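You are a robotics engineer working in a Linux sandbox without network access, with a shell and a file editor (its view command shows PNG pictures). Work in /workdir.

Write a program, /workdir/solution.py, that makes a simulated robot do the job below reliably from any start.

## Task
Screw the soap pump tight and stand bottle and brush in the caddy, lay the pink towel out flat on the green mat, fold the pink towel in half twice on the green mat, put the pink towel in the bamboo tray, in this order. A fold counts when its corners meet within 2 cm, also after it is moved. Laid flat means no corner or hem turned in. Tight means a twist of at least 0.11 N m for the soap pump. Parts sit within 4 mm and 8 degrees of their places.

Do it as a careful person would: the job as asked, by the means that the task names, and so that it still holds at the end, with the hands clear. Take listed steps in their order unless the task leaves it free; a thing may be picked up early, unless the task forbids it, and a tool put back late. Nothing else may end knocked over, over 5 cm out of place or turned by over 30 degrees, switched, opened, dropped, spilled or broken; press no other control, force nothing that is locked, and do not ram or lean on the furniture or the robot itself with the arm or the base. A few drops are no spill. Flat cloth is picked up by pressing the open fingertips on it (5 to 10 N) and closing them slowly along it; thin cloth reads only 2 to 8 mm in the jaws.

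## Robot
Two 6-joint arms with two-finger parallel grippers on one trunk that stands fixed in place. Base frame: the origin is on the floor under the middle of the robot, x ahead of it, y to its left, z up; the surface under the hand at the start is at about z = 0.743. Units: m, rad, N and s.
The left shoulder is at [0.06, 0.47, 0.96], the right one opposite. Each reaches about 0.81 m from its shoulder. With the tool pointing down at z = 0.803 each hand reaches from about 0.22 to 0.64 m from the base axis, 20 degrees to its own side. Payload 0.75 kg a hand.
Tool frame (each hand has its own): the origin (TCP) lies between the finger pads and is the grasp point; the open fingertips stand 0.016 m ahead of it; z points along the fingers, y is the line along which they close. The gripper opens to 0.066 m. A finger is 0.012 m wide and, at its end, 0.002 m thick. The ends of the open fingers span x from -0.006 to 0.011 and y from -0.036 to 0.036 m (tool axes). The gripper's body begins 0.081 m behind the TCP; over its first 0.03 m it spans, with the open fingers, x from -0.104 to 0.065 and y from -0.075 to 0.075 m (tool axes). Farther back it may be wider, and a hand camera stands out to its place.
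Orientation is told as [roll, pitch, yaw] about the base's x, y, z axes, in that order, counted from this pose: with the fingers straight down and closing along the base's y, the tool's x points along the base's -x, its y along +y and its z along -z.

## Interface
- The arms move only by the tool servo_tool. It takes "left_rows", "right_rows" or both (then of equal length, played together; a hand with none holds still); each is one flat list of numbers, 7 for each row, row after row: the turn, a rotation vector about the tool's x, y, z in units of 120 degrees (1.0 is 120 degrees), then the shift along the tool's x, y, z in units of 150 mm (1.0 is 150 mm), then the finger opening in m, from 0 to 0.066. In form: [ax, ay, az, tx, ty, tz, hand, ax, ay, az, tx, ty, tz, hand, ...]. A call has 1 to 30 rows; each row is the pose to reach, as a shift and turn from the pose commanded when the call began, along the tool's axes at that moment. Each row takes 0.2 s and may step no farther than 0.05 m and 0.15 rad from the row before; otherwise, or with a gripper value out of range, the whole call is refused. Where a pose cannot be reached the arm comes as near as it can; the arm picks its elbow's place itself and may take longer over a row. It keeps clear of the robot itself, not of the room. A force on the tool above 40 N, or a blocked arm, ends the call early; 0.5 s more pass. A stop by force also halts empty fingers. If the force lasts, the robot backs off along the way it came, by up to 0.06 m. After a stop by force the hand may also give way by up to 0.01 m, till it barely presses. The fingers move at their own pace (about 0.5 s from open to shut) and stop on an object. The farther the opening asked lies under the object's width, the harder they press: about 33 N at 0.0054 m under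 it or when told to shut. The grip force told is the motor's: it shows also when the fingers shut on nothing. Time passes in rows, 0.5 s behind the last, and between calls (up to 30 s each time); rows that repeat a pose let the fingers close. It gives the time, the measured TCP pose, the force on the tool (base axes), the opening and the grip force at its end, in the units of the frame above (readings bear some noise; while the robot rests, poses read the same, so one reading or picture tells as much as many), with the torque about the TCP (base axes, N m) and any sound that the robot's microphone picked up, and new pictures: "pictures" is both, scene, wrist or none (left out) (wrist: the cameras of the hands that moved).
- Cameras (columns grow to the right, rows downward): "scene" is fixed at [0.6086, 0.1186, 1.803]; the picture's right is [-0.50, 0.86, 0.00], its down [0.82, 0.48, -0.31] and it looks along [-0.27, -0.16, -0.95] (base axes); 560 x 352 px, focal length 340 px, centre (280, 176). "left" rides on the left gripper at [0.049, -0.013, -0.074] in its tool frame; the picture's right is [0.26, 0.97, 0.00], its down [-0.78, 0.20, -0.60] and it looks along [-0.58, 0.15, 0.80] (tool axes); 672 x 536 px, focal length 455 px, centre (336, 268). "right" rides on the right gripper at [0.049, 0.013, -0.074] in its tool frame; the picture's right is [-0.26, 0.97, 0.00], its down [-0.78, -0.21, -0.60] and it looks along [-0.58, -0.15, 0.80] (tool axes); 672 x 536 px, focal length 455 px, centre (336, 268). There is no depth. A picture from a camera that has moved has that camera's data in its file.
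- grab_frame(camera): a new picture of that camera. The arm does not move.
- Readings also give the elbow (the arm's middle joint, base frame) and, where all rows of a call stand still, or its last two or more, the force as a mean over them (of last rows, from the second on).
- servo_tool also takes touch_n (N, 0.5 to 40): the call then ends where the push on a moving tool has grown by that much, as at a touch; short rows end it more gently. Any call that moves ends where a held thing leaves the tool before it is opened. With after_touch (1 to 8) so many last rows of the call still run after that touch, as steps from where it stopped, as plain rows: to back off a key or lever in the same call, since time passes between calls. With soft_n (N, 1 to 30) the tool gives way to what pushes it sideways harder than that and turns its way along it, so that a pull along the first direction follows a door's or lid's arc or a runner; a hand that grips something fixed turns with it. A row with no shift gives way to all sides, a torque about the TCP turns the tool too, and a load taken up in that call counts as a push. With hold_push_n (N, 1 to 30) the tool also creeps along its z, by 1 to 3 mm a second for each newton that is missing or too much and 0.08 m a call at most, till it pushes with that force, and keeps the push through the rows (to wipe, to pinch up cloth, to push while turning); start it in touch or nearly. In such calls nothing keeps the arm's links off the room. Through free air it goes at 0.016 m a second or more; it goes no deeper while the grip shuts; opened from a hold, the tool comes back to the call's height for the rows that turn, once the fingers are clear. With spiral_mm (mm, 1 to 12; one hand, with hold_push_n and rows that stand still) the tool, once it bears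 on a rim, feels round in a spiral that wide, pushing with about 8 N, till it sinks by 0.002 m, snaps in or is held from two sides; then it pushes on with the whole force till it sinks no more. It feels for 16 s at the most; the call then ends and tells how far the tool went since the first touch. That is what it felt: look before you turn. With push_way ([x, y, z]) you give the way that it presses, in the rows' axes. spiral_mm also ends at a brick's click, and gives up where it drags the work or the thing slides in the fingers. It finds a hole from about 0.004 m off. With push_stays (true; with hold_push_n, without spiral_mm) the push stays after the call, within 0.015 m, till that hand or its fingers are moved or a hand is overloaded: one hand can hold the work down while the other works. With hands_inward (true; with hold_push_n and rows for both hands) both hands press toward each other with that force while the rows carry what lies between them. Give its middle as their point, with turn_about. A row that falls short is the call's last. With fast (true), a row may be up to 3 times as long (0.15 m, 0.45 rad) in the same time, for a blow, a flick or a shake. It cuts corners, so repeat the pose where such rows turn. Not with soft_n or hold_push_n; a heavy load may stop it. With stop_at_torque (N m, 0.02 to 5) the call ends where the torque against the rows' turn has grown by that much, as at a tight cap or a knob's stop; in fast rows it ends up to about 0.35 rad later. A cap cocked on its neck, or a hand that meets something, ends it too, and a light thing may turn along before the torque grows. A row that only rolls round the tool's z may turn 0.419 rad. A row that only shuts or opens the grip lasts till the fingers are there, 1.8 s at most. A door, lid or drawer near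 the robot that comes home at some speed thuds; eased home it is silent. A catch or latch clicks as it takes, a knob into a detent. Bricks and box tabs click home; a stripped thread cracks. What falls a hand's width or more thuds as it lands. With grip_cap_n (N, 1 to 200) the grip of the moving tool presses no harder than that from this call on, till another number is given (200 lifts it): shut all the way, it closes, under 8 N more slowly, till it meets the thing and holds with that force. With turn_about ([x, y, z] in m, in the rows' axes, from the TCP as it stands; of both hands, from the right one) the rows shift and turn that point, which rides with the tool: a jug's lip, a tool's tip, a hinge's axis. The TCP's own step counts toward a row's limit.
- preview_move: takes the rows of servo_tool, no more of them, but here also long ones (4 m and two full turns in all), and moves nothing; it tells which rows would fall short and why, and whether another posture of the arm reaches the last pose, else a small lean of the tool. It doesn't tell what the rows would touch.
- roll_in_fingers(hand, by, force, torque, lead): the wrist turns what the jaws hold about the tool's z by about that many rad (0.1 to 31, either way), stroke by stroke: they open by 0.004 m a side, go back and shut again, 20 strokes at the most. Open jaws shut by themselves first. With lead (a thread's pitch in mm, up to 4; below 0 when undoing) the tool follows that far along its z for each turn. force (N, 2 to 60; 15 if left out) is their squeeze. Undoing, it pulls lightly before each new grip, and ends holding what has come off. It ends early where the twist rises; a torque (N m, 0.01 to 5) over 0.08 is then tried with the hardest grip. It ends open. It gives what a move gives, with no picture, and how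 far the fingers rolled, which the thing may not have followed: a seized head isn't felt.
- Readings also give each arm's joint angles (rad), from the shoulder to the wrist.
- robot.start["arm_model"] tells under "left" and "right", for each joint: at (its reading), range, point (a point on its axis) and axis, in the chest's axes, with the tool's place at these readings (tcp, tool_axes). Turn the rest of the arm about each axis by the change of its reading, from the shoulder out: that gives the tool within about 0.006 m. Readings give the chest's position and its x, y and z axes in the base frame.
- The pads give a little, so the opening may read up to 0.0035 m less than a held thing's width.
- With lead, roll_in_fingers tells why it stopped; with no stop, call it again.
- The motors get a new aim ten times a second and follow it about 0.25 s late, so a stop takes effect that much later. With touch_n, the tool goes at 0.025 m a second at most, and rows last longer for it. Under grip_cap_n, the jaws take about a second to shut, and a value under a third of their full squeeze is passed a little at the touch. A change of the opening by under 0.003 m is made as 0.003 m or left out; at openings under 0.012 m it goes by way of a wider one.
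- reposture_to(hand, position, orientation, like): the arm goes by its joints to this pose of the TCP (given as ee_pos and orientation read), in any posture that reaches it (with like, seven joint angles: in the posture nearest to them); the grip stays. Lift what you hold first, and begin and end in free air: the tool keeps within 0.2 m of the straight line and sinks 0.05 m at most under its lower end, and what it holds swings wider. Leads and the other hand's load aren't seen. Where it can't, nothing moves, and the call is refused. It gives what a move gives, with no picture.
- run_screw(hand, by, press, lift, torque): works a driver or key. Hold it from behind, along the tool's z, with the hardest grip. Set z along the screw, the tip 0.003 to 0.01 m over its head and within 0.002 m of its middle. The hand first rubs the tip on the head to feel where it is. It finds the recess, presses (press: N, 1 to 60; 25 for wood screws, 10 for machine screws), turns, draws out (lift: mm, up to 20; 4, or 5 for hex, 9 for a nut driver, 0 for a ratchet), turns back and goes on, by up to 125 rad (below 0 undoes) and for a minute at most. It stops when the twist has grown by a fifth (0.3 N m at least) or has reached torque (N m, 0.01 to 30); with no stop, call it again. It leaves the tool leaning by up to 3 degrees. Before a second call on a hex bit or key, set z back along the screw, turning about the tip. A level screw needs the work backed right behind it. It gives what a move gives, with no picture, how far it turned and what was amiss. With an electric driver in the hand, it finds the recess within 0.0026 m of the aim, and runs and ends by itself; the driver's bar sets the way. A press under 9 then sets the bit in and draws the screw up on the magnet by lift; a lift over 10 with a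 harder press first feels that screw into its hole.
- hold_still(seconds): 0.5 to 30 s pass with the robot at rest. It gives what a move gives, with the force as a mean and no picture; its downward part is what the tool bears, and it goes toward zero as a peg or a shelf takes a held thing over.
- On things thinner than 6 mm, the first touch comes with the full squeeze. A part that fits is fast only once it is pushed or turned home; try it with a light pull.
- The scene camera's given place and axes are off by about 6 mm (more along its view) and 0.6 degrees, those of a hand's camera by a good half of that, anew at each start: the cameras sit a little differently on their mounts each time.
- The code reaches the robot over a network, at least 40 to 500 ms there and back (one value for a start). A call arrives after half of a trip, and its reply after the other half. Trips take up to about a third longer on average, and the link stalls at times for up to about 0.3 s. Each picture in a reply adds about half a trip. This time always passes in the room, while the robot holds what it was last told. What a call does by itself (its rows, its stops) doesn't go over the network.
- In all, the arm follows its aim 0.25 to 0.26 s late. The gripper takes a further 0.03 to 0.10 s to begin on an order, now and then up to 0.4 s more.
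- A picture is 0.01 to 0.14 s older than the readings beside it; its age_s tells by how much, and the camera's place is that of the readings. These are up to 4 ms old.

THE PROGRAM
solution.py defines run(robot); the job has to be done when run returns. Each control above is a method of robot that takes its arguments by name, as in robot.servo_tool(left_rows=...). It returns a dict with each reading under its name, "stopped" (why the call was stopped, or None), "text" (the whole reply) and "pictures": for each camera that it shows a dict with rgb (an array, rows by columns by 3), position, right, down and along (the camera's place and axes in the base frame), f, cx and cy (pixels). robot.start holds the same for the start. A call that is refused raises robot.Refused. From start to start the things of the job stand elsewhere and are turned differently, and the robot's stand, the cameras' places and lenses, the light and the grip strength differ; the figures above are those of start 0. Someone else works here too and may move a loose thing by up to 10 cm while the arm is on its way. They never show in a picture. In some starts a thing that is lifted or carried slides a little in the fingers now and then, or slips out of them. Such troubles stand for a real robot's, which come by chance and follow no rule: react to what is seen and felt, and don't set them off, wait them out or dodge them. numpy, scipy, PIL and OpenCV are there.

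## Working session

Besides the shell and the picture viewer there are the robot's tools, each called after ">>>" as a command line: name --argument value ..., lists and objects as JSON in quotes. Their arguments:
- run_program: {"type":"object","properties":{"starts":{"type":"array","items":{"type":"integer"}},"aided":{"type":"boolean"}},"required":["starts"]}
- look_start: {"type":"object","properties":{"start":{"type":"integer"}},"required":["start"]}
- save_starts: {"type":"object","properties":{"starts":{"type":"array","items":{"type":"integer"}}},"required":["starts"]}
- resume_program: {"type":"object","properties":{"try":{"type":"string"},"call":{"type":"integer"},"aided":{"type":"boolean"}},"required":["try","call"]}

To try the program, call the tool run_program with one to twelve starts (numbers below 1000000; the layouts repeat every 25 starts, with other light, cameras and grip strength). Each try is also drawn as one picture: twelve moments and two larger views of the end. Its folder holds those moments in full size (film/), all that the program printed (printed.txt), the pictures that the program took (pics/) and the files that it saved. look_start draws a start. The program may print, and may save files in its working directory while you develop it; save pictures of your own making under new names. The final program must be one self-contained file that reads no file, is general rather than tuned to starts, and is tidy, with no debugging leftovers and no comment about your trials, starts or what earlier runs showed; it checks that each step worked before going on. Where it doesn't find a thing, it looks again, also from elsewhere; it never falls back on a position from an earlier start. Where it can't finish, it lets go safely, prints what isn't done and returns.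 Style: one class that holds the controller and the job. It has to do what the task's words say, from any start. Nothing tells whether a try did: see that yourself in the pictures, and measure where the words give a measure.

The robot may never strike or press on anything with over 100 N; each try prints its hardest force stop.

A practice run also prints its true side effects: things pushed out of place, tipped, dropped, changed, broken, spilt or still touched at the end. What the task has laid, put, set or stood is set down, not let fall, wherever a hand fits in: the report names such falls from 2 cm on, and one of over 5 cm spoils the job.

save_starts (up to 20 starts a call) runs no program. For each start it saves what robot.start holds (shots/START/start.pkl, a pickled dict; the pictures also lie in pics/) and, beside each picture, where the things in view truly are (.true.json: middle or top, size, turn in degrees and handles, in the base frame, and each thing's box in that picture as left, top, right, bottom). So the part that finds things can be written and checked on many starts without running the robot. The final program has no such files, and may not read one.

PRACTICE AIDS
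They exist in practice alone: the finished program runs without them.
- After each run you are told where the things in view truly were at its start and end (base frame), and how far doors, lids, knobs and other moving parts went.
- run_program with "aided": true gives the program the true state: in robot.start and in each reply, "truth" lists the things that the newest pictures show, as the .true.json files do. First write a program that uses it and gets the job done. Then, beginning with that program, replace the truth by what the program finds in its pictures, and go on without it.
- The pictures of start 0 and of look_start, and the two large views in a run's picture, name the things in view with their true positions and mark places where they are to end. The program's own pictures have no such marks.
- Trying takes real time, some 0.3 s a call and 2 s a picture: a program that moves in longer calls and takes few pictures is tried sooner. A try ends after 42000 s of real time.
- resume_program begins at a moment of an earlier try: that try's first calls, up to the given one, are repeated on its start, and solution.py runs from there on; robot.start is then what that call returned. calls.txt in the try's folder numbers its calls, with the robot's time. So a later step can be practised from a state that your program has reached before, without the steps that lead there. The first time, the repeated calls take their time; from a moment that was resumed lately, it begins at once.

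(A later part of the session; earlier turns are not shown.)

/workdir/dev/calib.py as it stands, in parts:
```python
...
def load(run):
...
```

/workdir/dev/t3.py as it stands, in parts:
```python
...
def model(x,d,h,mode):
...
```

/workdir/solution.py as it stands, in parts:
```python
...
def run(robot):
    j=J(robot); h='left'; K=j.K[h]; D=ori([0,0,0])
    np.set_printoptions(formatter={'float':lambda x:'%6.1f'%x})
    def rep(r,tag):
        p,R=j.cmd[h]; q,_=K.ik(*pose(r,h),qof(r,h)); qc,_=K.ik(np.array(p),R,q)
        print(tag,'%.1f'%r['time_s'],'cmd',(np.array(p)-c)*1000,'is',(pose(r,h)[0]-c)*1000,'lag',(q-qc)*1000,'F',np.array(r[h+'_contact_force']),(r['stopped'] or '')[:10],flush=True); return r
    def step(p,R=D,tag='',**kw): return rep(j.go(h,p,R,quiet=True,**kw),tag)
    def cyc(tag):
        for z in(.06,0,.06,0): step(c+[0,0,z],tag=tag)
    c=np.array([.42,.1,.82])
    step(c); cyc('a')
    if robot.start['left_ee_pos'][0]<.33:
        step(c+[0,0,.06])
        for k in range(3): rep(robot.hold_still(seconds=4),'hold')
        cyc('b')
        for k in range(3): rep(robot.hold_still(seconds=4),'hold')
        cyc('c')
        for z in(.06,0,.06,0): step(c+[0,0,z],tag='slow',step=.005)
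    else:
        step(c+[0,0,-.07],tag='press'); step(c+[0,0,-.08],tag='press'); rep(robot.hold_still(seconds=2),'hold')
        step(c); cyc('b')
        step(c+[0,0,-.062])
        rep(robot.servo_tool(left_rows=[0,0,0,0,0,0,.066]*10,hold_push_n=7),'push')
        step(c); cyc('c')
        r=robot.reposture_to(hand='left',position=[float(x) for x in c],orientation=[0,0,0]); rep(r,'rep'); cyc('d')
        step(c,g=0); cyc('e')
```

```bash
mkdir -p /workdir/dev/src; cd /workdir/dev/src; cat > a_head.py <<'E'
"""Screws the pump on the soap bottle, fills the caddy, then spreads, folds and stows the towel."""
from types import SimpleNamespace

import cv2
import numpy as np
from scipy.ndimage import gaussian_filter1d, map_coordinates
from scipy.optimize import least_squares
from scipy.spatial.transform import Rotation

HANDS = ("left", "right")
SIDE = {"left": 1.0, "right": -1.0}
UP = np.array([0.0, 0.0, 1.0])
DOWNWARD = np.diag([-1.0, 1.0, -1.0])
OPEN = 0.066
TIP = 0.0165                # fingertips ahead of the TCP
PAD_X = 0.0025              # middle of the pads along the tool's x
TABLE_Z, MAT_Z = 0.740, 0.743
MAT_HALF = np.array([0.185, 0.26])

# Straight edges of a finger as the hand's camera sees them (tool axes, y counted from the pad).
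FINGER_EDGES = np.array([[[-1.25, 0.0, 16.5], [-21.7, 5.67, -40.0]],
                         [[-1.25, 0.0, 16.5], [2.8, 0.0, 16.7]],
                         [[8.42, 2.24, 16.9], [16.0, 17.8, -20.0]]]) / 1000
# Joint angles from which a hand's camera sees several edges of the mat.
SURVEY_POSTURES = np.array([[1.0, -0.3, 2.3, 0.0, 0.5, 2.0], [0.3, 0.6, 0.8, 0.9, 1.6, 1.5],
                            [1.1, -0.3, 2.3, -0.8, 1.0, 0.0], [0.0, 0.5, 1.4, 0.6, 1.9, -1.1],
                            [0.1, -0.7, 2.5, 0.5, 0.7, -2.6]])
PARK_POSTURE = np.array([-0.5, -0.45, 1.95, 0.0, 1.55, 0.0])


class Failure(Exception):
    """A step of the job could not be done."""


# ---------------------------------------------------------------- geometry

def turn(vector):
    return cv2.Rodrigues(np.asarray(vector, float))[0]


def turn_of(matrix):
    return Rotation.from_matrix(matrix).as_rotvec()


def about_z(angle):
    c, s = np.cos(angle), np.sin(angle)
    return np.array([[c, -s, 0], [s, c, 0], [0, 0, 1]])


def about_y(angle):
    c, s = np.cos(angle), np.sin(angle)
    return np.array([[c, 0, s], [0, 1, 0], [-s, 0, c]])


def norm(vector):
    return np.linalg.norm(vector, axis=-1)


def unit(vector):
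    return vector / (norm(vector)[..., None] + 1e-12)


def wrap(angle, period=2 * np.pi):
    return (angle + period / 2) % period - period / 2


def heading(vector):
    return np.arctan2(vector[1], vector[0])


def level(angle):
    return np.array([np.cos(angle), np.sin(angle), 0.0])


def at_height(point, z):
    return np.array([point[0], point[1], z])


def tool_axes(yaw, lean=0.0, toward=None):
    """Fingers down and turned by yaw, then swung by lean toward a heading (default: the yaw)."""
    toward = yaw if toward is None else toward
    return turn(lean * level(toward - np.pi / 2)) @ about_z(yaw) @ DOWNWARD


def arm_links(model, chest):
    """Link lengths and joint senses of an arm, from the robot's own description."""
    points, axes, angles = np.array(model["point"]), np.array(model["axis"]), np.array(model["at"])
    upper, fore, hand = points[3] - points[1], points[5] - points[3], model["tcp"] - points[5]
    sense = np.sign([axes[0, 2], 1, 1, axes[4] @ fore, 1, axes[6] @ hand])
    bend = np.arctan2(upper @ level(angles[0] * sense[0]), upper[2]) - angles[1]
    return SimpleNamespace(shoulder=points[1] + chest, upper=norm(upper), bend=bend, fore=norm(fore),
                           hand=norm(hand), sense=sense, limits=np.delete(model["range"], 2, 0))


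def arm_points(links, joints):
    """Elbow, wrist, TCP and tool axes at these joint angles."""
    a = joints * links.sense
    waist = about_z(a[0])
    elbow = links.shoulder + links.upper * (waist @ about_y(a[1] + links.bend))[:, 2]
    forearm = waist @ about_y(a[1] + a[2])
    wrist = elbow + links.fore * forearm[:, 2]
    axes = forearm @ about_z(a[3]) @ about_y(a[4]) @ about_z(a[5])
    return elbow, wrist, wrist + links.hand * axes[:, 2], axes


def forward(links, joints):
    return arm_points(links, joints)[2:]


def inverse(links, position, axes, near, margin=0.0):
    """The joint angles nearest to `near` that give this pose; None where there are none."""
    reach = position - links.hand * axes[:, 2] - links.shoulder
    radius, span = np.hypot(reach[0], reach[1]), norm(reach)
    cosine = (links.upper ** 2 + span ** 2 - links.fore ** 2) / (2 * links.upper * span)
    if abs(cosine) > 1:
        return None
    upper = np.arctan2(radius, reach[2]) - np.arccos(cosine)
    fore = np.arctan2(radius - links.upper * np.sin(upper), reach[2] - links.upper * np.cos(upper))
    rest = (about_z(heading(reach)) @ about_y(fore)).T @ axes
    options = []
    for flip in (1, -1):
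        roll = np.arctan2(flip * rest[1, 2], flip * rest[0, 2])
        pitch = flip * np.arccos(np.clip(rest[2, 2], -1, 1))
        spin = heading(((about_z(roll) @ about_y(pitch)).T @ rest)[:, 0])
        joints = links.sense * [heading(reach), upper - links.bend, fore - upper + links.bend, roll, pitch, spin]
        if np.all(joints > links.limits[:, 0] + margin) and np.all(joints < links.limits[:, 1] - margin):
            options.append(joints)
    return min(options, key=lambda joints: norm(joints - near), default=None)


def sag_and_friction(links, joints):
    """How far each soft joint hangs from its command, and half the width of its friction band."""
    elbow, wrist, tcp, _ = arm_points(links, joints)
    out = level(joints[0] * links.sense[0])
    r_elbow, r_wrist, r_tcp = ((point - links.shoulder) @ out for point in (elbow, wrist, tcp))
    on_shoulder = 7.6 * r_elbow + 7.6 * r_wrist + 3.9 * r_tcp
    on_elbow = 7.6 * (r_wrist - r_elbow) + 3.9 * (r_tcp - r_elbow)
    sag = np.array([0, 3.4 * on_shoulder, 1.5 * on_elbow, 0, 0, 0])
    band = np.array([3, 3 + 2.2 * abs(on_shoulder), 5 + 2 * abs(on_elbow), 4, 6, 4])
    return sag / 1000, band / 1000


# ---------------------------------------------------------------- pictures

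def project(view, points):
    local = (points - view.position) @ view.axes
    return local[..., :2] / np.maximum(local[..., 2:], 1e-3) * view.f + view.centre


def rays(view, pixels):
    flat = (np.asarray(pixels, float) - view.centre) / view.f
    return np.concatenate([flat, np.ones(flat.shape[:-1] + (1,))], -1) @ view.axes.T


def on_plane(view, pixels, z):
    ray = rays(view, pixels)
    return view.position + ray * ((z - view.position[2]) / np.minimum(ray[..., 2:], -1e-3))


def shifted(view, change):
    """The view with its camera moved and turned by a small change (base axes)."""
    return SimpleNamespace(**{**vars(view), "position": view.position + change[:3],
                              "axes": turn(change[3:6]) @ view.axes})


def sample(image, pixels):
    where = [pixels[..., 1], pixels[..., 0]]
    if image.ndim == 2:
        return map_coordinates(image, where, order=1, mode="nearest")
    return np.stack([map_coordinates(plane, where, order=1, mode="nearest") for plane in np.moveaxis(image, 2, 0)], -1)


def within(image, pixels, border=2):
    return np.all((pixels >= border) & (pixels <= np.array(image.shape[1::-1]) - 1 - border), axis=-1)


def colours(rgb, white=1.0, blur=0.8):
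    """Brightness, redness and blueness (both as logarithms against green) of a picture."""
    image = (cv2.GaussianBlur(rgb.astype(np.float32), (0, 0), blur) + 2) / np.float32(white)
    return image[..., 1], np.log(image[..., 0] / image[..., 1]), np.log(image[..., 2] / image[..., 1])


def opened(mask, size):
    return cv2.morphologyEx(mask.astype(np.uint8), cv2.MORPH_OPEN, np.ones((size, size), np.uint8))


def blobs(mask, least):
    """The connected parts of a mask with at least so many pixels, the largest first."""
    count, labels, stats, _ = cv2.connectedComponentsWithStats(mask.astype(np.uint8))
    order = sorted(range(1, count), key=lambda k: -stats[k, cv2.CC_STAT_AREA])
    return [labels == k for k in order if stats[k, cv2.CC_STAT_AREA] >= least]


def outline(mask):
    contours = cv2.findContours(mask.astype(np.uint8), cv2.RETR_EXTERNAL, cv2.CHAIN_APPROX_NONE)[0]
    return max(contours, key=len)[:, 0].astype(float)


def peak_places(profiles):
    """For each row, where its highest value lies, to a fraction of a sample."""
    best = np.clip(np.argmax(profiles, 1), 1, profiles.shape[1] - 2)
    before, top, after = (profiles[np.arange(len(best)), best + k] for k in (-1, 0, 1))
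    return best + np.clip(0.5 * (before - after) / np.minimum(before - 2 * top + after, -1e-9), -1, 1)


def green_mask(rgb):
    bright, red, blue = colours(rgb, blur=1.0)
    return opened((red + blue < -0.28) & (red < -0.08) & (red > -0.55) & (blue < -0.04) & (bright > 28), 5)


def mat_border(rgb, reach):
    """Pixels on the border between the green mat and the table, and the table's colour there."""
    image = cv2.GaussianBlur(rgb.astype(np.float32), (0, 0), 1.0) + 2
    steps = np.linspace(-reach, reach, 21)
    pixels, table = [np.zeros((0, 2))], [np.zeros((0, 3))]
    for part in blobs(green_mask(rgb), 1500):
        border = gaussian_filter1d(outline(part), 3, axis=0, mode="wrap")
        normal = unit(np.roll(border, -3, 0) - np.roll(border, 3, 0))[::5, ::-1] * [-1, 1]
        lines = border[::5, None] + normal[:, None] * steps[:, None]
        seen = sample(image, lines)
        inner, outer = seen[:, :3, 0].mean(1), seen[:, -4:].mean(1)
        good = within(rgb, lines).all(1) & (outer[:, 0] > 1.6 * inner) & (outer.max(1) < 1.3 * outer.min(1))
        place = (peak_places(np.gradient(seen[..., 0], axis=1)) - 10) * reach / 10
        pixels.append((border[::5] + normal * place[:, None])[good])
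        table.append(outer[good])
    return np.vstack(pixels), np.vstack(table)


def mat_corners(mat):
    flat = np.array([[-1, -1], [1, -1], [1, 1], [-1, 1]]) * MAT_HALF @ about_z(mat[2])[:2, :2].T + mat[:2]
    return np.c_[flat, np.full(4, MAT_Z)]


def border_misfit(view, pixels, mat):
    """Distance in pixels from each border pixel to the nearest edge of the mat."""
    corners = mat_corners(mat) - view.position
    planes = np.cross(corners, np.roll(corners, -1, 0))
    misfit = rays(view, pixels) @ (planes / norm((planes @ view.axes)[:, :2])[:, None]).T * view.f
    return misfit[np.arange(len(misfit)), np.argmin(np.abs(misfit), 1)]


def finger_edges(opening):
    edges = FINGER_EDGES + [0, opening / 2, 0]
    return np.vstack([edges, edges * [1, -1, 1]])


def fit_mount(camera, image):
    """Corrects a hand camera's place in the tool frame from the open fingers' outline in a picture."""
    edges, change = finger_edges(OPEN), np.zeros(6)
    which = np.repeat(np.arange(6), [40, 8, 40] * 2)
    along = np.concatenate([np.linspace(0.1, 1, 40), np.linspace(0.3, 1.6, 8), np.linspace(0.1, 1, 40)] * 2)
    points = edges[which, 0] + (edges[which, 1] - edges[which, 0]) * along[:, None]
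    inside = np.array([[0.004, sign * (OPEN / 2 + 0.003), -0.005] for sign in np.repeat([1, -1], 3)])

    def lines(view):
        ends = project(view, edges)
        normal = unit(ends[:, 1] - ends[:, 0])[:, ::-1] * [-1, 1]
        return ends[:, 0], normal * np.sign(np.sum((ends[:, 0] - project(view, inside)) * normal, 1))[:, None]

    for reach in (50, 20, 6, 3):
        view = shifted(camera, change)
        steps = np.arange(-reach, reach + 0.1, 0.5)
        start, normal = project(view, points), lines(view)[1][which]
        across = start[:, None] + normal[:, None] * steps[:, None]
        seen = sample(image, across)
        rise = np.gradient(np.log(seen + 10) if reach > 6 else seen, axis=1)
        good = within(image, start, 8) & (seen[:, -1] > 1.3 * seen.min(1))
        found = start + normal * (peak_places(rise) * 0.5 - reach)[:, None]

        def misfit(x):
            origin, outward = lines(shifted(camera, x))
            distance = np.sum((found - origin[which]) * outward[which], 1)
            return np.r_[distance[good], x / ([0.006] * 3 + [0.008] * 3)]

        change = least_squares(misfit, change, loss="soft_l1" if reach > 6 else "cauchy",
                               f_scale=max(reach / 20, 0.5), x_scale=0.002).x
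    return shifted(camera, change)


E
cat > j_motion.py <<'E'
class Job:
    """The controller of both arms, and the steps of the job."""

    def __init__(self, robot):
        self.robot = robot
        self.reading = robot.start
        self.arm = {hand: self.describe_arm(hand) for hand in HANDS}
        self.white = {}
        self.scene_error = np.zeros(6)
        self.mat = None

    def describe_arm(self, hand):
        start, side = self.robot.start, SIDE[hand]
        links = arm_links(start["arm_model"][hand], np.array(start["chest position"]))
        joints = np.delete(start[hand + "_joint angles"], 2)
        right, along = unit(np.array([0.2558 * side, 0.9667, 0])), unit(np.array([-0.577, 0.1526 * side, 0.8024]))
        picture = start["pictures"][hand]
        camera = SimpleNamespace(position=np.array([0.0485, -0.013 * side, -0.074]),
                                 axes=np.c_[right, np.cross(along, right), along], f=picture["f"],
                                 centre=np.array([picture["cx"], picture["cy"]]) - 0.5)
        return SimpleNamespace(links=links, camera=camera, offset=np.zeros(6), goal=joints, command=joints,
                               way=np.zeros(6), bias=np.zeros((2, 6)), opening=start[hand + "_grip_width"])

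    # ------------------------------------------------------------ where the arms are

    def read_joints(self, hand):
        """Joint angles as the motors tell them, refined by the more finely resolved pose reading."""
        rough = np.delete(self.reading[hand + "_joint angles"], 2)
        axes = Rotation.from_euler("xyz", self.reading[hand + "_orientation"]).as_matrix() @ DOWNWARD
        fine = inverse(self.arm[hand].links, np.array(self.reading[hand + "_ee_pos"]), axes, rough, -0.1)
        return fine if fine is not None and np.abs(fine - rough).max() < 0.006 else rough

    def joints(self, hand):
        return self.read_joints(hand) + self.arm[hand].offset

    def pose(self, hand):
        return forward(self.arm[hand].links, self.joints(hand))

    def goal(self, hand):
        return forward(self.arm[hand].links, self.arm[hand].goal)

    def width(self, hand):
        return self.reading[hand + "_grip_width"]

    def solve(self, hand, position, axes, near=None, margin=0.11):
        arm = self.arm[hand]
        return inverse(arm.links, position, axes, arm.goal if near is None else near, margin)

    # ------------------------------------------------------------ moving

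    def line(self, hand, position, axes=None, step=0.035, start=None):
        """Joint angles along a straight line to a pose."""
        joints = self.arm[hand].goal if start is None else start
        origin, first = forward(self.arm[hand].links, joints)
        swing = np.zeros(3) if axes is None else turn_of(axes @ first.T)
        count = 1 + int(max(norm(position - origin) / step, norm(swing) / (3.5 * step)))
        path = []
        for share in np.arange(1, count + 1) / count:
            joints = self.solve(hand, origin + share * (position - origin), turn(share * swing) @ first, joints, 0.06)
            if joints is None:
                raise Failure(f"the {hand} hand cannot reach {np.round(position, 3)}")
            path.append(joints)
        return path

    def arc(self, hand, joints, step=0.04, start=None):
        """Joint angles along a straight line in joint space."""
        first = self.arm[hand].goal if start is None else start
        poses = [forward(self.arm[hand].links, first + share * (joints - first)) for share in np.linspace(0, 1, 9)]
        pace = max(max(norm(b[0] - a[0]) / step, norm(turn_of(b[1] @ a[1].T)) / (3.4 * step))
                   for a, b in zip(poses, poses[1:]))
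        count = 1 + int(max(8 * pace, np.abs(joints - first).max() / 0.25))
        return list(first + np.arange(1, count + 1)[:, None] / count * (joints - first))

    def commands(self, hand, path):
        """The joint commands that make the sagging, sticking joints follow a path."""
        arm = self.arm[hand]
        previous, way, result = self.joints(hand), arm.way, []
        for joints in path:
            way = np.clip(way + (joints - previous) / 0.004, -1, 1)
            sag, band = sag_and_friction(arm.links, joints)
            bias = arm.bias[0] * (1 - way) / 2 + arm.bias[1] * (1 + way) / 2
            result.append(np.clip(joints - arm.offset - sag + way * band - bias,
                                  arm.links.limits[:, 0] + 0.01, arm.links.limits[:, 1] - 0.01))
            previous = joints
        arm.way = way
        return result

    def follow(self, paths, openings=None, free=True, **options):
        """Plays joint paths of one or both hands together. Returns why the robot stopped, if it did."""
        count = max(len(path) for path in paths.values())
        tracks = {}
        for hand, path in paths.items():
            arm = self.arm[hand]
            path = list(path) + [path[-1]] * (count - len(path))
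            wanted = np.broadcast_to((openings or {}).get(hand, arm.opening), count)
            tracks[hand] = np.c_[[arm.command] + self.commands(hand, path), np.r_[wanted[0], wanted]]
            arm.goal, arm.opening = path[-1], float(wanted[-1])
        stopped = self.play(tracks, **options)
        for hand in paths:
            arm = self.arm[hand]
            if stopped or "hold_push_n" in options or "soft_n" in options:
                arm.goal = self.joints(hand)
            elif free:
                error = np.clip(self.joints(hand) - arm.goal, -0.03, 0.03) * (np.abs(arm.way) == 1)
                arm.bias = np.clip(arm.bias + error * np.where([arm.way < 0, arm.way > 0], 1.0, 0.4), -0.05, 0.05)
        return stopped

    def play(self, tracks, **options):
        """Sends tracks of joint commands and openings, split into steps and calls that the robot accepts."""
        pieces = 1
        for hand, track in tracks.items():
            poses = [forward(self.arm[hand].links, row[:6]) for row in track]
            pieces = np.maximum(pieces, [1 + int(max(norm(b[0] - a[0]) / 0.048, norm(turn_of(b[1] @ a[1].T)) / 0.145))
                                         for a, b in zip(poses, poses[1:])])
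        times = np.concatenate([k + np.arange(1, n + 1) / n for k, n in enumerate(pieces)])
        for first in range(0, len(times), 30):
            sent, rows = {}, {}
            for hand, track in tracks.items():
                arm = self.arm[hand]
                sent[hand] = np.array([np.interp(times[first:first + 30], np.arange(len(track)), column)
                                       for column in track.T]).T
                origin, frame = forward(arm.links, arm.command)
                rows[hand + "_rows"] = []
                for row in sent[hand]:
                    position, axes = forward(arm.links, row[:6])
                    rows[hand + "_rows"] += np.r_[turn_of(frame.T @ axes) / np.radians(120),
                                                  (position - origin) @ frame / 0.15, np.clip(row[6], 0, OPEN)].tolist()
            self.reading = self.robot.servo_tool(**rows, **options)
            stopped = self.reading["stopped"] or ("out of reach" if "out of reach" in self.reading["text"] else None)
            for hand in tracks:
                self.track_command(hand, sent[hand][:, :6], stopped, options)
            if stopped:
                return stopped
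        return None

    def track_command(self, hand, sent, stopped, options):
        """Works out what the arm is now commanded to, also where a call ended early or gave way."""
        arm = self.arm[hand]
        yielded = "hold_push_n" in options or "soft_n" in options
        if not stopped and not yielded:
            arm.command = sent[-1]
            return
        joints = self.read_joints(hand)
        neutral = joints - sag_and_friction(arm.links, joints)[0]
        command = sent[-1]
        if stopped:
            track = np.vstack([arm.command, sent])
            dense = np.vstack([np.linspace(a, b, 20) for a, b in zip(track, track[1:])])
            command = dense[np.argmin(norm((dense - neutral) * [1, 1, 1, 0.3, 0.3, 0.3]))]
        if yielded:
            position, axes = forward(arm.links, neutral)
            position = position + axes[:, 2] * (0.009 + options.get("hold_push_n", 0) / 1400)
            estimate = inverse(arm.links, position, forward(arm.links, command)[1], command, -0.1)
            command = neutral if estimate is None else estimate
        arm.command, arm.way, arm.bias = command, np.zeros(6), arm.bias - arm.bias.mean(0)

    def resync(self, hand):
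        """In free air, makes the arm's command exactly what the controller takes it to be."""
        arm = self.arm[hand]
        position, axes = forward(arm.links, arm.command)
        try:
            self.reading = self.robot.reposture_to(
                hand=hand, position=position.tolist(), like=np.insert(arm.command, 2, 0).tolist(),
                orientation=Rotation.from_matrix(axes @ DOWNWARD).as_euler("xyz").tolist())
        except self.robot.Refused:
            return
        arm.bias = arm.bias - arm.bias.mean(0)

    def move(self, hand, position, axes=None, opening=None, step=0.035, **options):
        return self.follow({hand: self.line(hand, position, axes, step)},
                           None if opening is None else {hand: opening}, **options)

    def settle(self, hand, sideways=0.001, upright=0.003, tries=6):
        """Nudges the command until the tool really stands at its goal."""
        for _ in range(tries):
            error = self.pose(hand)[0] - self.goal(hand)[0]
            if norm(error[:2]) < sideways and abs(error[2]) < upright:
                return
            self.follow({hand: [self.arm[hand].goal]})

    def set_fingers(self, hand, opening, rows=3, **options):
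        """Moves the fingers and leaves the arm's command as it is."""
        arm = self.arm[hand]
        arm.opening = opening
        self.play({hand: np.tile(np.r_[arm.command, opening], (rows + 1, 1))}, **options)
        return self.width(hand)

    def park(self, *hands):
        self.follow({hand: self.arc(hand, PARK_POSTURE) for hand in hands})

    # ------------------------------------------------------------ cameras

    def hand_view(self, hand, joints):
        camera = self.arm[hand].camera
        position, axes = forward(self.arm[hand].links, joints)
        return SimpleNamespace(position=position + axes @ camera.position, axes=axes @ camera.axes,
                               f=camera.f, centre=camera.centre, name=hand)

    def look(self, name):
        """A new picture with its camera's corrected place."""
        reply = self.robot.grab_frame(camera=name)
        self.reading = {**self.reading, **reply}
        picture = reply["pictures"][name]
        if name == "scene":
            view = SimpleNamespace(position=np.array(picture["position"]), f=picture["f"], name=name,
                                   axes=np.c_[picture["right"], picture["down"], picture["along"]],
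                                   centre=np.array([picture["cx"], picture["cy"]]) - 0.5)
            view = shifted(view, self.scene_error)
        else:
            view = self.hand_view(name, self.joints(name))
            view.opening = self.width(name)
        view.rgb = picture["rgb"]
        return view

    def calibrate(self):
        """Finds the mat, the cameras' true places and the joints' zero errors from the mat's edges."""
        for hand in HANDS:
            self.resync(hand)
        self.follow({hand: self.line(hand, at_height(self.goal(hand)[0], 1.05)) for hand in HANDS},
                    dict.fromkeys(HANDS, OPEN))
        shots = {hand: [] for hand in HANDS}
        for posture in SURVEY_POSTURES:
            self.follow({hand: self.arc(hand, posture) + [posture] for hand in HANDS})
            for hand in HANDS:
                rgb = self.look(hand).rgb
                shots[hand].append((self.read_joints(hand), rgb, *mat_border(rgb, 5)))
        self.park(*HANDS)
        scene = self.look("scene")
        border, table = mat_border(scene.rgb, 3)
        if len(border) < 30:
            raise Failure("the green mat is not in view")
        self.white["scene"] = np.median(table / table[:, 1:2], 0)
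        for hand in HANDS:
            table = np.vstack([shot[3] for shot in shots[hand]])
            self.white[hand] = np.median(table / table[:, 1:2], 0)
            mean = np.mean([shot[1][..., 1] for shot in shots[hand]], 0, dtype=np.float32)
            self.arm[hand].camera = fit_mount(self.arm[hand].camera, cv2.GaussianBlur(mean, (0, 0), 1))
        self.fit_arms(shots, scene, border)

    def fit_arms(self, shots, scene, border):
        flat = on_plane(scene, border, MAT_Z)[:, :2]
        middle, size, angle = cv2.minAreaRect(flat.astype(np.float32))
        first = np.r_[middle, wrap(np.radians(angle) + (size[0] > size[1]) * np.pi / 2, np.pi)]
        cameras = {hand: self.arm[hand].camera for hand in HANDS}
        spread = np.r_[[0.05] * 3, [0.008] * 3, [0.01] * 3,
                       ([0.02, 0.008, 0.008, 0.03, 0.03, 0.04] + [0.0003] * 3 + [0.002] * 3) * 2]

        def misfit(x):
            mat = first + x[:3]
            parts = [x / spread * 3, border_misfit(shifted(scene, x[3:9]), border, mat)]
            for hand, own in zip(HANDS, x[9:].reshape(2, 12)):
                self.arm[hand].camera = shifted(cameras[hand], own[6:])
                parts += [border_misfit(self.hand_view(hand, joints + own[:6]), pixels[::2], mat)
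                          for joints, _, pixels, _ in shots[hand]]
            return np.concatenate(parts)

        def robust(x, scale):
            values = misfit(x)
            seen = values[len(x):]
            return np.r_[values[:len(x)], np.sign(seen) * scale * np.sqrt(np.log1p((seen / scale) ** 2))]

        x = np.zeros(len(spread))
        for scale in (20, 5, 1.5):
            x = least_squares(robust, x, args=(scale,), x_scale=spread, max_nfev=12).x
        if np.median(np.abs(misfit(x))) > 1.5:
            raise Failure("the cameras do not agree on where the mat is")
        self.mat, self.scene_error = first + x[:3], x[3:9]
        for hand, own in zip(HANDS, x[9:].reshape(2, 12)):
            self.arm[hand].offset = own[:6]
            self.arm[hand].goal = self.arm[hand].goal + own[:6]

E
cd ..; cat > devbase.py <<'E'
# ======================= development only =======================
import pickle, time, os, sys
np.set_printoptions(precision=4,suppress=True,linewidth=170)
def mm(v): return np.round(np.asarray(v)*1000,1)
class Dev(Job):
    def __init__(self,robot):
        self.resumed='arm_model' not in robot.start
        self.t0=time.time(); self.lags=[]; self.views=[]; self.verbose=False
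        if self.resumed:
            s0=pickle.load(open('/workdir/shots/0/start.pkl','rb')); real=robot.start
            robot.start={**s0,**real,'pictures':s0['pictures'],'arm_model':s0['arm_model']}
        super().__init__(robot)
        self.key='%.4f_%.4f_%.1f'%(robot.start['left_ee_pos'][0],robot.start['right_ee_pos'][1],robot.start['pictures'].get('scene',{}).get('f',0))
        self.truths={t['name']:t for t in robot.start.get('truth',[])}
    def say(self,*a): print('[%5.1f r%4.0f]'%(self.reading['time_s'],time.time()-self.t0),*a,flush=True)
    def truth(self,name,cam='scene'):
        if cam: self.look(cam)
        return self.truths.get(name)
    def look(self,name):
        v=super().look(name)
        for t in self.reading.get('truth',[]): self.truths[t['name']]=t
        d={k:w for k,w in vars(v).items() if k!='rgb'}; d['t']=self.reading['time_s']; d['truth']=self.reading.get('truth'); d['n']=len(self.views)
        d['pose']={h:self.pose(h) for h in HANDS}; d['white']=self.white.get(name); d['mat']=self.mat; d['width']={h:self.width(h) for h in HANDS}
        os.makedirs('v',exist_ok=True); cv2.imwrite('v/%03d_%s.png'%(d['n'],name),v.rgb[...,::-1]); self.views.append(d); v.n=d['n']
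        pickle.dump(self.views,open('views.pkl','wb')); return v
    def follow(self,paths,openings=None,free=True,**o):
        before={h:self.read_joints(h) for h in paths}
        s=super().follow(paths,openings,free,**o)
        for h in paths:
            a=self.arm[h]
            if not s and not o and free: self.lags.append((h,before[h],self.read_joints(h),a.command.copy(),a.way.copy(),np.array(paths[h][-2] if len(paths[h])>1 else before[h])-paths[h][-1]))
            if self.verbose or s: self.say(h,len(paths[h]),'at',mm(self.pose(h)[0]),'err',mm(self.pose(h)[0]-forward(a.links,paths[h][-1])[0]),'F',self.reading[h+'_contact_force'],'w',mm(self.width(h)),(s or '')[:90])
        return s
    def state(self,name):
        pickle.dump({k:v for k,v in vars(self).items() if k not in('robot','reading','t0','views','lags','resumed')},open(name+'.pkl','wb')); self.say('state',name)
    def restore(self,path): vars(self).update(pickle.load(open('/workdir/runs/'+path+'.pkl','rb')))
    def quick(self):
        f='/workdir/dev/cal/'+self.key+'.pkl'
        if os.path.exists(f):
            c=pickle.load(open(f,'rb')); self.mat,self.scene_error,self.white=c[:3]
            for h in HANDS:
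                self.resync(h); self.arm[h].offset,self.arm[h].camera=c[3][h]; self.arm[h].goal=self.arm[h].goal+self.arm[h].offset
            self.follow({h:self.line(h,at_height(self.goal(h)[0],1.05)) for h in HANDS}); self.park(*HANDS)
        else:
            self.calibrate()
            pickle.dump((self.mat,self.scene_error,self.white,{h:(self.arm[h].offset,self.arm[h].camera) for h in HANDS}),open('cal_'+self.key+'.pkl','wb'))
        self.say('mat',self.mat,'scene',mm(self.scene_error),*[(mm(self.arm[h].offset),mm(self.arm[h].camera.position)) for h in HANDS])
    def done(self): pickle.dump(self.lags,open('lags.pkl','wb'))
E
mkdir -p cal exp; cat > build.sh <<'E'
#!/bin/bash
# build.sh [experiment]  -> solution.py
cd /workdir/dev
for f in /workdir/runs/*/cal_*.pkl; do [ -f "$f" ] && cp -n "$f" cal/$(basename $f | sed 's/^cal_//'); done
cat src/[a-y]_*.py > lib.py
if [ -n "$1" ]; then cat lib.py devbase.py exp/$1.py > ../solution.py; else cat lib.py src/z_run.py > ../solution.py; fi
python3 -m py_compile ../solution.py && echo built $1 $(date)
E
chmod +x build.sh; cat > exp/cal.py <<'E'
def run(robot):
    j=Dev(robot); j.quick(); print(j.truth('green mat'))
    j.verbose=True; rng=np.random.default_rng(1)
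    for h in HANDS:
        for k in range(3):
            p=np.array([rng.uniform(.28,.5),SIDE[h]*rng.uniform(0,.2),.9]); R=tool_axes(rng.uniform(-1,1))
            j.follow({h:j.arc(h,j.solve(h,p,R))}); j.settle(h); j.move(h,p-[0,0,.1]); j.settle(h); j.move(h,p+[.003,-.002,-.1]); j.settle(h)
            j.move(h,p-[0,0,.13]); j.move(h,p-[0,0,.16],step=.005,touch_n=7); j.move(h,p)
        j.park(h)
    j.done()
E
./build.sh cal; python3 - <<'E'
import sys; sys.path.insert(0,'/workdir/dev')
from lib import *; import pickle
np.set_printoptions(precision=3,suppress=True,linewidth=170)
st=pickle.load(open('/workdir/shots/4/start.pkl','rb')); j=Job(SimpleNamespace(start=st))
for h in HANDS: print(j.pose(h)[0],st[h+'_ee_pos'],j.arm[h].links)
q=j.arm['left'].goal
for P in list(SURVEY_POSTURES)+[PARK_POSTURE]:
    A=j.arc('left',P,start=q); ps=np.array([forward(j.arm['left'].links,a)[0] for a in A]); print(len(A),ps.min(0),ps[-1]); q=P
E
```

```text
built cal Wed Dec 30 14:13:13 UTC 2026
[0.302 0.742 1.036] [0.3018, 0.7417, 1.0364] namespace(shoulder=array([0.06, 0.47, 0.96]), upper=np.float64(0.30586691550411266), bend=np.float64(0.1957004602107257), fore=np.float64(0.3000197660155077), hand=np.float64(0.19973562526499872), sense=array([-1.,  1.,  1., -1.,  1., -1.]), limits=array([[-3.054,  3.054],
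       [-1.815,  1.222],
       [ 0.035,  3.107],
       [-3.054,  3.054],
       [-1.833,  2.199],
       [-3.054,  3.054]]))
[ 0.326 -0.138  1.057] [0.3258, -0.1383, 1.0571] namespace(shoulder=array([ 0.06, -0.47,  0.96]), upper=np.float64(0.3058592650223302), bend=np.float64(0.19605798477181335), fore=np.float64(0.29997548233147325), hand=np.float64(0.19981301258927053), sense=array([1., 1., 1., 1., 1., 1.]), limits=array([[-3.054,  3.054],
       [-1.815,  1.222],
       [ 0.035,  3.107],
       [-3.054,  3.054],
       [-1.833,  2.199],
       [-3.054,  3.054]]))
18 [0.255 0.167 0.98 ] [0.255 0.167 0.98 ]
9 [0.286 0.119 0.994] [0.52  0.164 1.102]
27 [0.299 0.152 0.988] [0.299 0.266 0.988]
16 [0.308 0.277 0.948] [0.428 0.363 0.971]
16 [0.32  0.352 0.978] [0.32  0.382 1.015]
24 [0.271 0.388 1.017] [0.271 0.585 1.079]
```

```bash
cd /workdir; ls; ls dev dev/src dev/exp runs
```

```text
__pycache__
dev
pics
runs
shots
solution.py
start0
dev:
__pycache__
base.py
build.sh
cal
cal_poses.pkl
calib.py
design.py
devbase.py
exp
fing.py
gen_cal.py
kin.py
lib.py
m1.png
m2.png
mont.py
src
t1.py
t2.py
t3.py
t4.py
t5.py

dev/exp:
cal.py

dev/src:
a_head.py
j_motion.py

runs:
002_start1
004_start0
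005_start0
005_start1
006_start0
006_start1
007_start0
007_start1
```

```bash
cd /workdir; cat dev/src/a_head.py
```

```text
"""Screws the pump on the soap bottle, fills the caddy, then spreads, folds and stows the towel."""
from types import SimpleNamespace

import cv2
import numpy as np
from scipy.ndimage import gaussian_filter1d, map_coordinates
from scipy.optimize import least_squares
from scipy.spatial.transform import Rotation

HANDS = ("left", "right")
SIDE = {"left": 1.0, "right": -1.0}
UP = np.array([0.0, 0.0, 1.0])
DOWNWARD = np.diag([-1.0, 1.0, -1.0])
OPEN = 0.066
TIP = 0.0165                # fingertips ahead of the TCP
PAD_X = 0.0025              # middle of the pads along the tool's x
TABLE_Z, MAT_Z = 0.740, 0.743
MAT_HALF = np.array([0.185, 0.26])

# Straight edges of a finger as the hand's camera sees them (tool axes, y counted from the pad).
FINGER_EDGES = np.array([[[-1.25, 0.0, 16.5], [-21.7, 5.67, -40.0]],
                         [[-1.25, 0.0, 16.5], [2.8, 0.0, 16.7]],
                         [[8.42, 2.24, 16.9], [16.0, 17.8, -20.0]]]) / 1000
# Joint angles from which a hand's camera sees several edges of the mat.
SURVEY_POSTURES = np.array([[1.0, -0.3, 2.3, 0.0, 0.5, 2.0], [0.3, 0.6, 0.8, 0.9, 1.6, 1.5],
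                            [1.1, -0.3, 2.3, -0.8, 1.0, 0.0], [0.0, 0.5, 1.4, 0.6, 1.9, -1.1],
                            [0.1, -0.7, 2.5, 0.5, 0.7, -2.6]])
PARK_POSTURE = np.array([-0.5, -0.45, 1.95, 0.0, 1.55, 0.0])


class Failure(Exception):
    """A step of the job could not be done."""


# ---------------------------------------------------------------- geometry

def turn(vector):
    return cv2.Rodrigues(np.asarray(vector, float))[0]


def turn_of(matrix):
    return Rotation.from_matrix(matrix).as_rotvec()


def about_z(angle):
    c, s = np.cos(angle), np.sin(angle)
    return np.array([[c, -s, 0], [s, c, 0], [0, 0, 1]])


def about_y(angle):
    c, s = np.cos(angle), np.sin(angle)
    return np.array([[c, 0, s], [0, 1, 0], [-s, 0, c]])


def norm(vector):
    return np.linalg.norm(vector, axis=-1)


def unit(vector):
    return vector / (norm(vector)[..., None] + 1e-12)


def wrap(angle, period=2 * np.pi):
    return (angle + period / 2) % period - period / 2


def heading(vector):
    return np.arctan2(vector[1], vector[0])


def level(angle):
    return np.array([np.cos(angle), np.sin(angle), 0.0])


def at_height(point, z):
    return np.array([point[0], point[1], z])


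def tool_axes(yaw, lean=0.0, toward=None):
    """Fingers down and turned by yaw, then swung by lean toward a heading (default: the yaw)."""
    toward = yaw if toward is None else toward
    return turn(lean * level(toward - np.pi / 2)) @ about_z(yaw) @ DOWNWARD


def arm_links(model, chest):
    """Link lengths and joint senses of an arm, from the robot's own description."""
    points, axes, angles = np.array(model["point"]), np.array(model["axis"]), np.array(model["at"])
    upper, fore, hand = points[3] - points[1], points[5] - points[3], model["tcp"] - points[5]
    sense = np.sign([axes[0, 2], 1, 1, axes[4] @ fore, 1, axes[6] @ hand])
    bend = np.arctan2(upper @ level(angles[0] * sense[0]), upper[2]) - angles[1]
    return SimpleNamespace(shoulder=points[1] + chest, upper=norm(upper), bend=bend, fore=norm(fore),
                           hand=norm(hand), sense=sense, limits=np.delete(model["range"], 2, 0))


def arm_points(links, joints):
    """Elbow, wrist, TCP and tool axes at these joint angles."""
    a = joints * links.sense
    waist = about_z(a[0])
    elbow = links.shoulder + links.upper * (waist @ about_y(a[1] + links.bend))[:, 2]
    forearm = waist @ about_y(a[1] + a[2])
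    wrist = elbow + links.fore * forearm[:, 2]
    axes = forearm @ about_z(a[3]) @ about_y(a[4]) @ about_z(a[5])
    return elbow, wrist, wrist + links.hand * axes[:, 2], axes


def forward(links, joints):
    return arm_points(links, joints)[2:]


def inverse(links, position, axes, near, margin=0.0):
    """The joint angles nearest to `near` that give this pose; None where there are none."""
    reach = position - links.hand * axes[:, 2] - links.shoulder
    radius, span = np.hypot(reach[0], reach[1]), norm(reach)
    cosine = (links.upper ** 2 + span ** 2 - links.fore ** 2) / (2 * links.upper * span)
    if abs(cosine) > 1:
        return None
    upper = np.arctan2(radius, reach[2]) - np.arccos(cosine)
    fore = np.arctan2(radius - links.upper * np.sin(upper), reach[2] - links.upper * np.cos(upper))
    rest = (about_z(heading(reach)) @ about_y(fore)).T @ axes
    options = []
    for flip in (1, -1):
        roll = np.arctan2(flip * rest[1, 2], flip * rest[0, 2])
        pitch = flip * np.arccos(np.clip(rest[2, 2], -1, 1))
        spin = heading(((about_z(roll) @ about_y(pitch)).T @ rest)[:, 0])
        joints = links.sense * [heading(reach), upper - links.bend, fore - upper + links.bend, roll, pitch, spin]
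        if np.all(joints > links.limits[:, 0] + margin) and np.all(joints < links.limits[:, 1] - margin):
            options.append(joints)
    return min(options, key=lambda joints: norm(joints - near), default=None)


def sag_and_friction(links, joints):
    """How far each soft joint hangs from its command, and half the width of its friction band."""
    elbow, wrist, tcp, _ = arm_points(links, joints)
    out = level(joints[0] * links.sense[0])
    r_elbow, r_wrist, r_tcp = ((point - links.shoulder) @ out for point in (elbow, wrist, tcp))
    on_shoulder = 7.6 * r_elbow + 7.6 * r_wrist + 3.9 * r_tcp
    on_elbow = 7.6 * (r_wrist - r_elbow) + 3.9 * (r_tcp - r_elbow)
    sag = np.array([0, 3.4 * on_shoulder, 1.5 * on_elbow, 0, 0, 0])
    band = np.array([3, 3 + 2.2 * abs(on_shoulder), 5 + 2 * abs(on_elbow), 4, 6, 4])
    return sag / 1000, band / 1000


# ---------------------------------------------------------------- pictures

def project(view, points):
    local = (points - view.position) @ view.axes
    return local[..., :2] / np.maximum(local[..., 2:], 1e-3) * view.f + view.centre


def rays(view, pixels):
    flat = (np.asarray(pixels, float) - view.centre) / view.f
    return np.concatenate([flat, np.ones(flat.shape[:-1] + (1,))], -1) @ view.axes.T


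def on_plane(view, pixels, z):
    ray = rays(view, pixels)
    return view.position + ray * ((z - view.position[2]) / np.minimum(ray[..., 2:], -1e-3))


def shifted(view, change):
    """The view with its camera moved and turned by a small change (base axes)."""
    return SimpleNamespace(**{**vars(view), "position": view.position + change[:3],
                              "axes": turn(change[3:6]) @ view.axes})


def sample(image, pixels):
    where = [pixels[..., 1], pixels[..., 0]]
    if image.ndim == 2:
        return map_coordinates(image, where, order=1, mode="nearest")
    return np.stack([map_coordinates(plane, where, order=1, mode="nearest") for plane in np.moveaxis(image, 2, 0)], -1)


def within(image, pixels, border=2):
    return np.all((pixels >= border) & (pixels <= np.array(image.shape[1::-1]) - 1 - border), axis=-1)


def colours(rgb, white=1.0, blur=0.8):
    """Brightness, redness and blueness (both as logarithms against green) of a picture."""
    image = (cv2.GaussianBlur(rgb.astype(np.float32), (0, 0), blur) + 2) / np.float32(white)
    return image[..., 1], np.log(image[..., 0] / image[..., 1]), np.log(image[..., 2] / image[..., 1])


def opened(mask, size):
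    return cv2.morphologyEx(mask.astype(np.uint8), cv2.MORPH_OPEN, np.ones((size, size), np.uint8))


def blobs(mask, least):
    """The connected parts of a mask with at least so many pixels, the largest first."""
    count, labels, stats, _ = cv2.connectedComponentsWithStats(mask.astype(np.uint8))
    order = sorted(range(1, count), key=lambda k: -stats[k, cv2.CC_STAT_AREA])
    return [labels == k for k in order if stats[k, cv2.CC_STAT_AREA] >= least]


def outline(mask):
    contours = cv2.findContours(mask.astype(np.uint8), cv2.RETR_EXTERNAL, cv2.CHAIN_APPROX_NONE)[0]
    return max(contours, key=len)[:, 0].astype(float)


def peak_places(profiles):
    """For each row, where its highest value lies, to a fraction of a sample."""
    best = np.clip(np.argmax(profiles, 1), 1, profiles.shape[1] - 2)
    before, top, after = (profiles[np.arange(len(best)), best + k] for k in (-1, 0, 1))
    return best + np.clip(0.5 * (before - after) / np.minimum(before - 2 * top + after, -1e-9), -1, 1)


def green_mask(rgb):
    bright, red, blue = colours(rgb, blur=1.0)
    return opened((red + blue < -0.28) & (red < -0.08) & (red > -0.55) & (blue < -0.04) & (bright > 28), 5)


def mat_border(rgb, reach):
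    """Pixels on the border between the green mat and the table, and the table's colour there."""
    image = cv2.GaussianBlur(rgb.astype(np.float32), (0, 0), 1.0) + 2
    steps = np.linspace(-reach, reach, 21)
    pixels, table = [np.zeros((0, 2))], [np.zeros((0, 3))]
    for part in blobs(green_mask(rgb), 1500):
        border = gaussian_filter1d(outline(part), 3, axis=0, mode="wrap")
        normal = unit(np.roll(border, -3, 0) - np.roll(border, 3, 0))[::5, ::-1] * [-1, 1]
        lines = border[::5, None] + normal[:, None] * steps[:, None]
        seen = sample(image, lines)
        inner, outer = seen[:, :3, 0].mean(1), seen[:, -4:].mean(1)
        good = within(rgb, lines).all(1) & (outer[:, 0] > 1.6 * inner) & (outer.max(1) < 1.3 * outer.min(1))
        place = (peak_places(np.gradient(seen[..., 0], axis=1)) - 10) * reach / 10
        pixels.append((border[::5] + normal * place[:, None])[good])
        table.append(outer[good])
    return np.vstack(pixels), np.vstack(table)


def mat_corners(mat):
    flat = np.array([[-1, -1], [1, -1], [1, 1], [-1, 1]]) * MAT_HALF @ about_z(mat[2])[:2, :2].T + mat[:2]
    return np.c_[flat, np.full(4, MAT_Z)]


def border_misfit(view, pixels, mat):
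    """Distance in pixels from each border pixel to the nearest edge of the mat."""
    corners = mat_corners(mat) - view.position
    planes = np.cross(corners, np.roll(corners, -1, 0))
    misfit = rays(view, pixels) @ (planes / norm((planes @ view.axes)[:, :2])[:, None]).T * view.f
    return misfit[np.arange(len(misfit)), np.argmin(np.abs(misfit), 1)]


def finger_edges(opening):
    edges = FINGER_EDGES + [0, opening / 2, 0]
    return np.vstack([edges, edges * [1, -1, 1]])


def fit_mount(camera, image):
    """Corrects a hand camera's place in the tool frame from the open fingers' outline in a picture."""
    edges, change = finger_edges(OPEN), np.zeros(6)
    which = np.repeat(np.arange(6), [40, 8, 40] * 2)
    along = np.concatenate([np.linspace(0.1, 1, 40), np.linspace(0.3, 1.6, 8), np.linspace(0.1, 1, 40)] * 2)
    points = edges[which, 0] + (edges[which, 1] - edges[which, 0]) * along[:, None]
    inside = np.array([[0.004, sign * (OPEN / 2 + 0.003), -0.005] for sign in np.repeat([1, -1], 3)])

    def lines(view):
        ends = project(view, edges)
        normal = unit(ends[:, 1] - ends[:, 0])[:, ::-1] * [-1, 1]
        return ends[:, 0], normal * np.sign(np.sum((ends[:, 0] - project(view, inside)) * normal, 1))[:, None]

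    for reach in (50, 20, 6, 3):
        view = shifted(camera, change)
        steps = np.arange(-reach, reach + 0.1, 0.5)
        start, normal = project(view, points), lines(view)[1][which]
        across = start[:, None] + normal[:, None] * steps[:, None]
        seen = sample(image, across)
        rise = np.gradient(np.log(seen + 10) if reach > 6 else seen, axis=1)
        good = within(image, start, 8) & (seen[:, -1] > 1.3 * seen.min(1))
        found = start + normal * (peak_places(rise) * 0.5 - reach)[:, None]

        def misfit(x):
            origin, outward = lines(shifted(camera, x))
            distance = np.sum((found - origin[which]) * outward[which], 1)
            return np.r_[distance[good], x / ([0.006] * 3 + [0.008] * 3)]

        change = least_squares(misfit, change, loss="soft_l1" if reach > 6 else "cauchy",
                               f_scale=max(reach / 20, 0.5), x_scale=0.002).x
    return shifted(camera, change)
```

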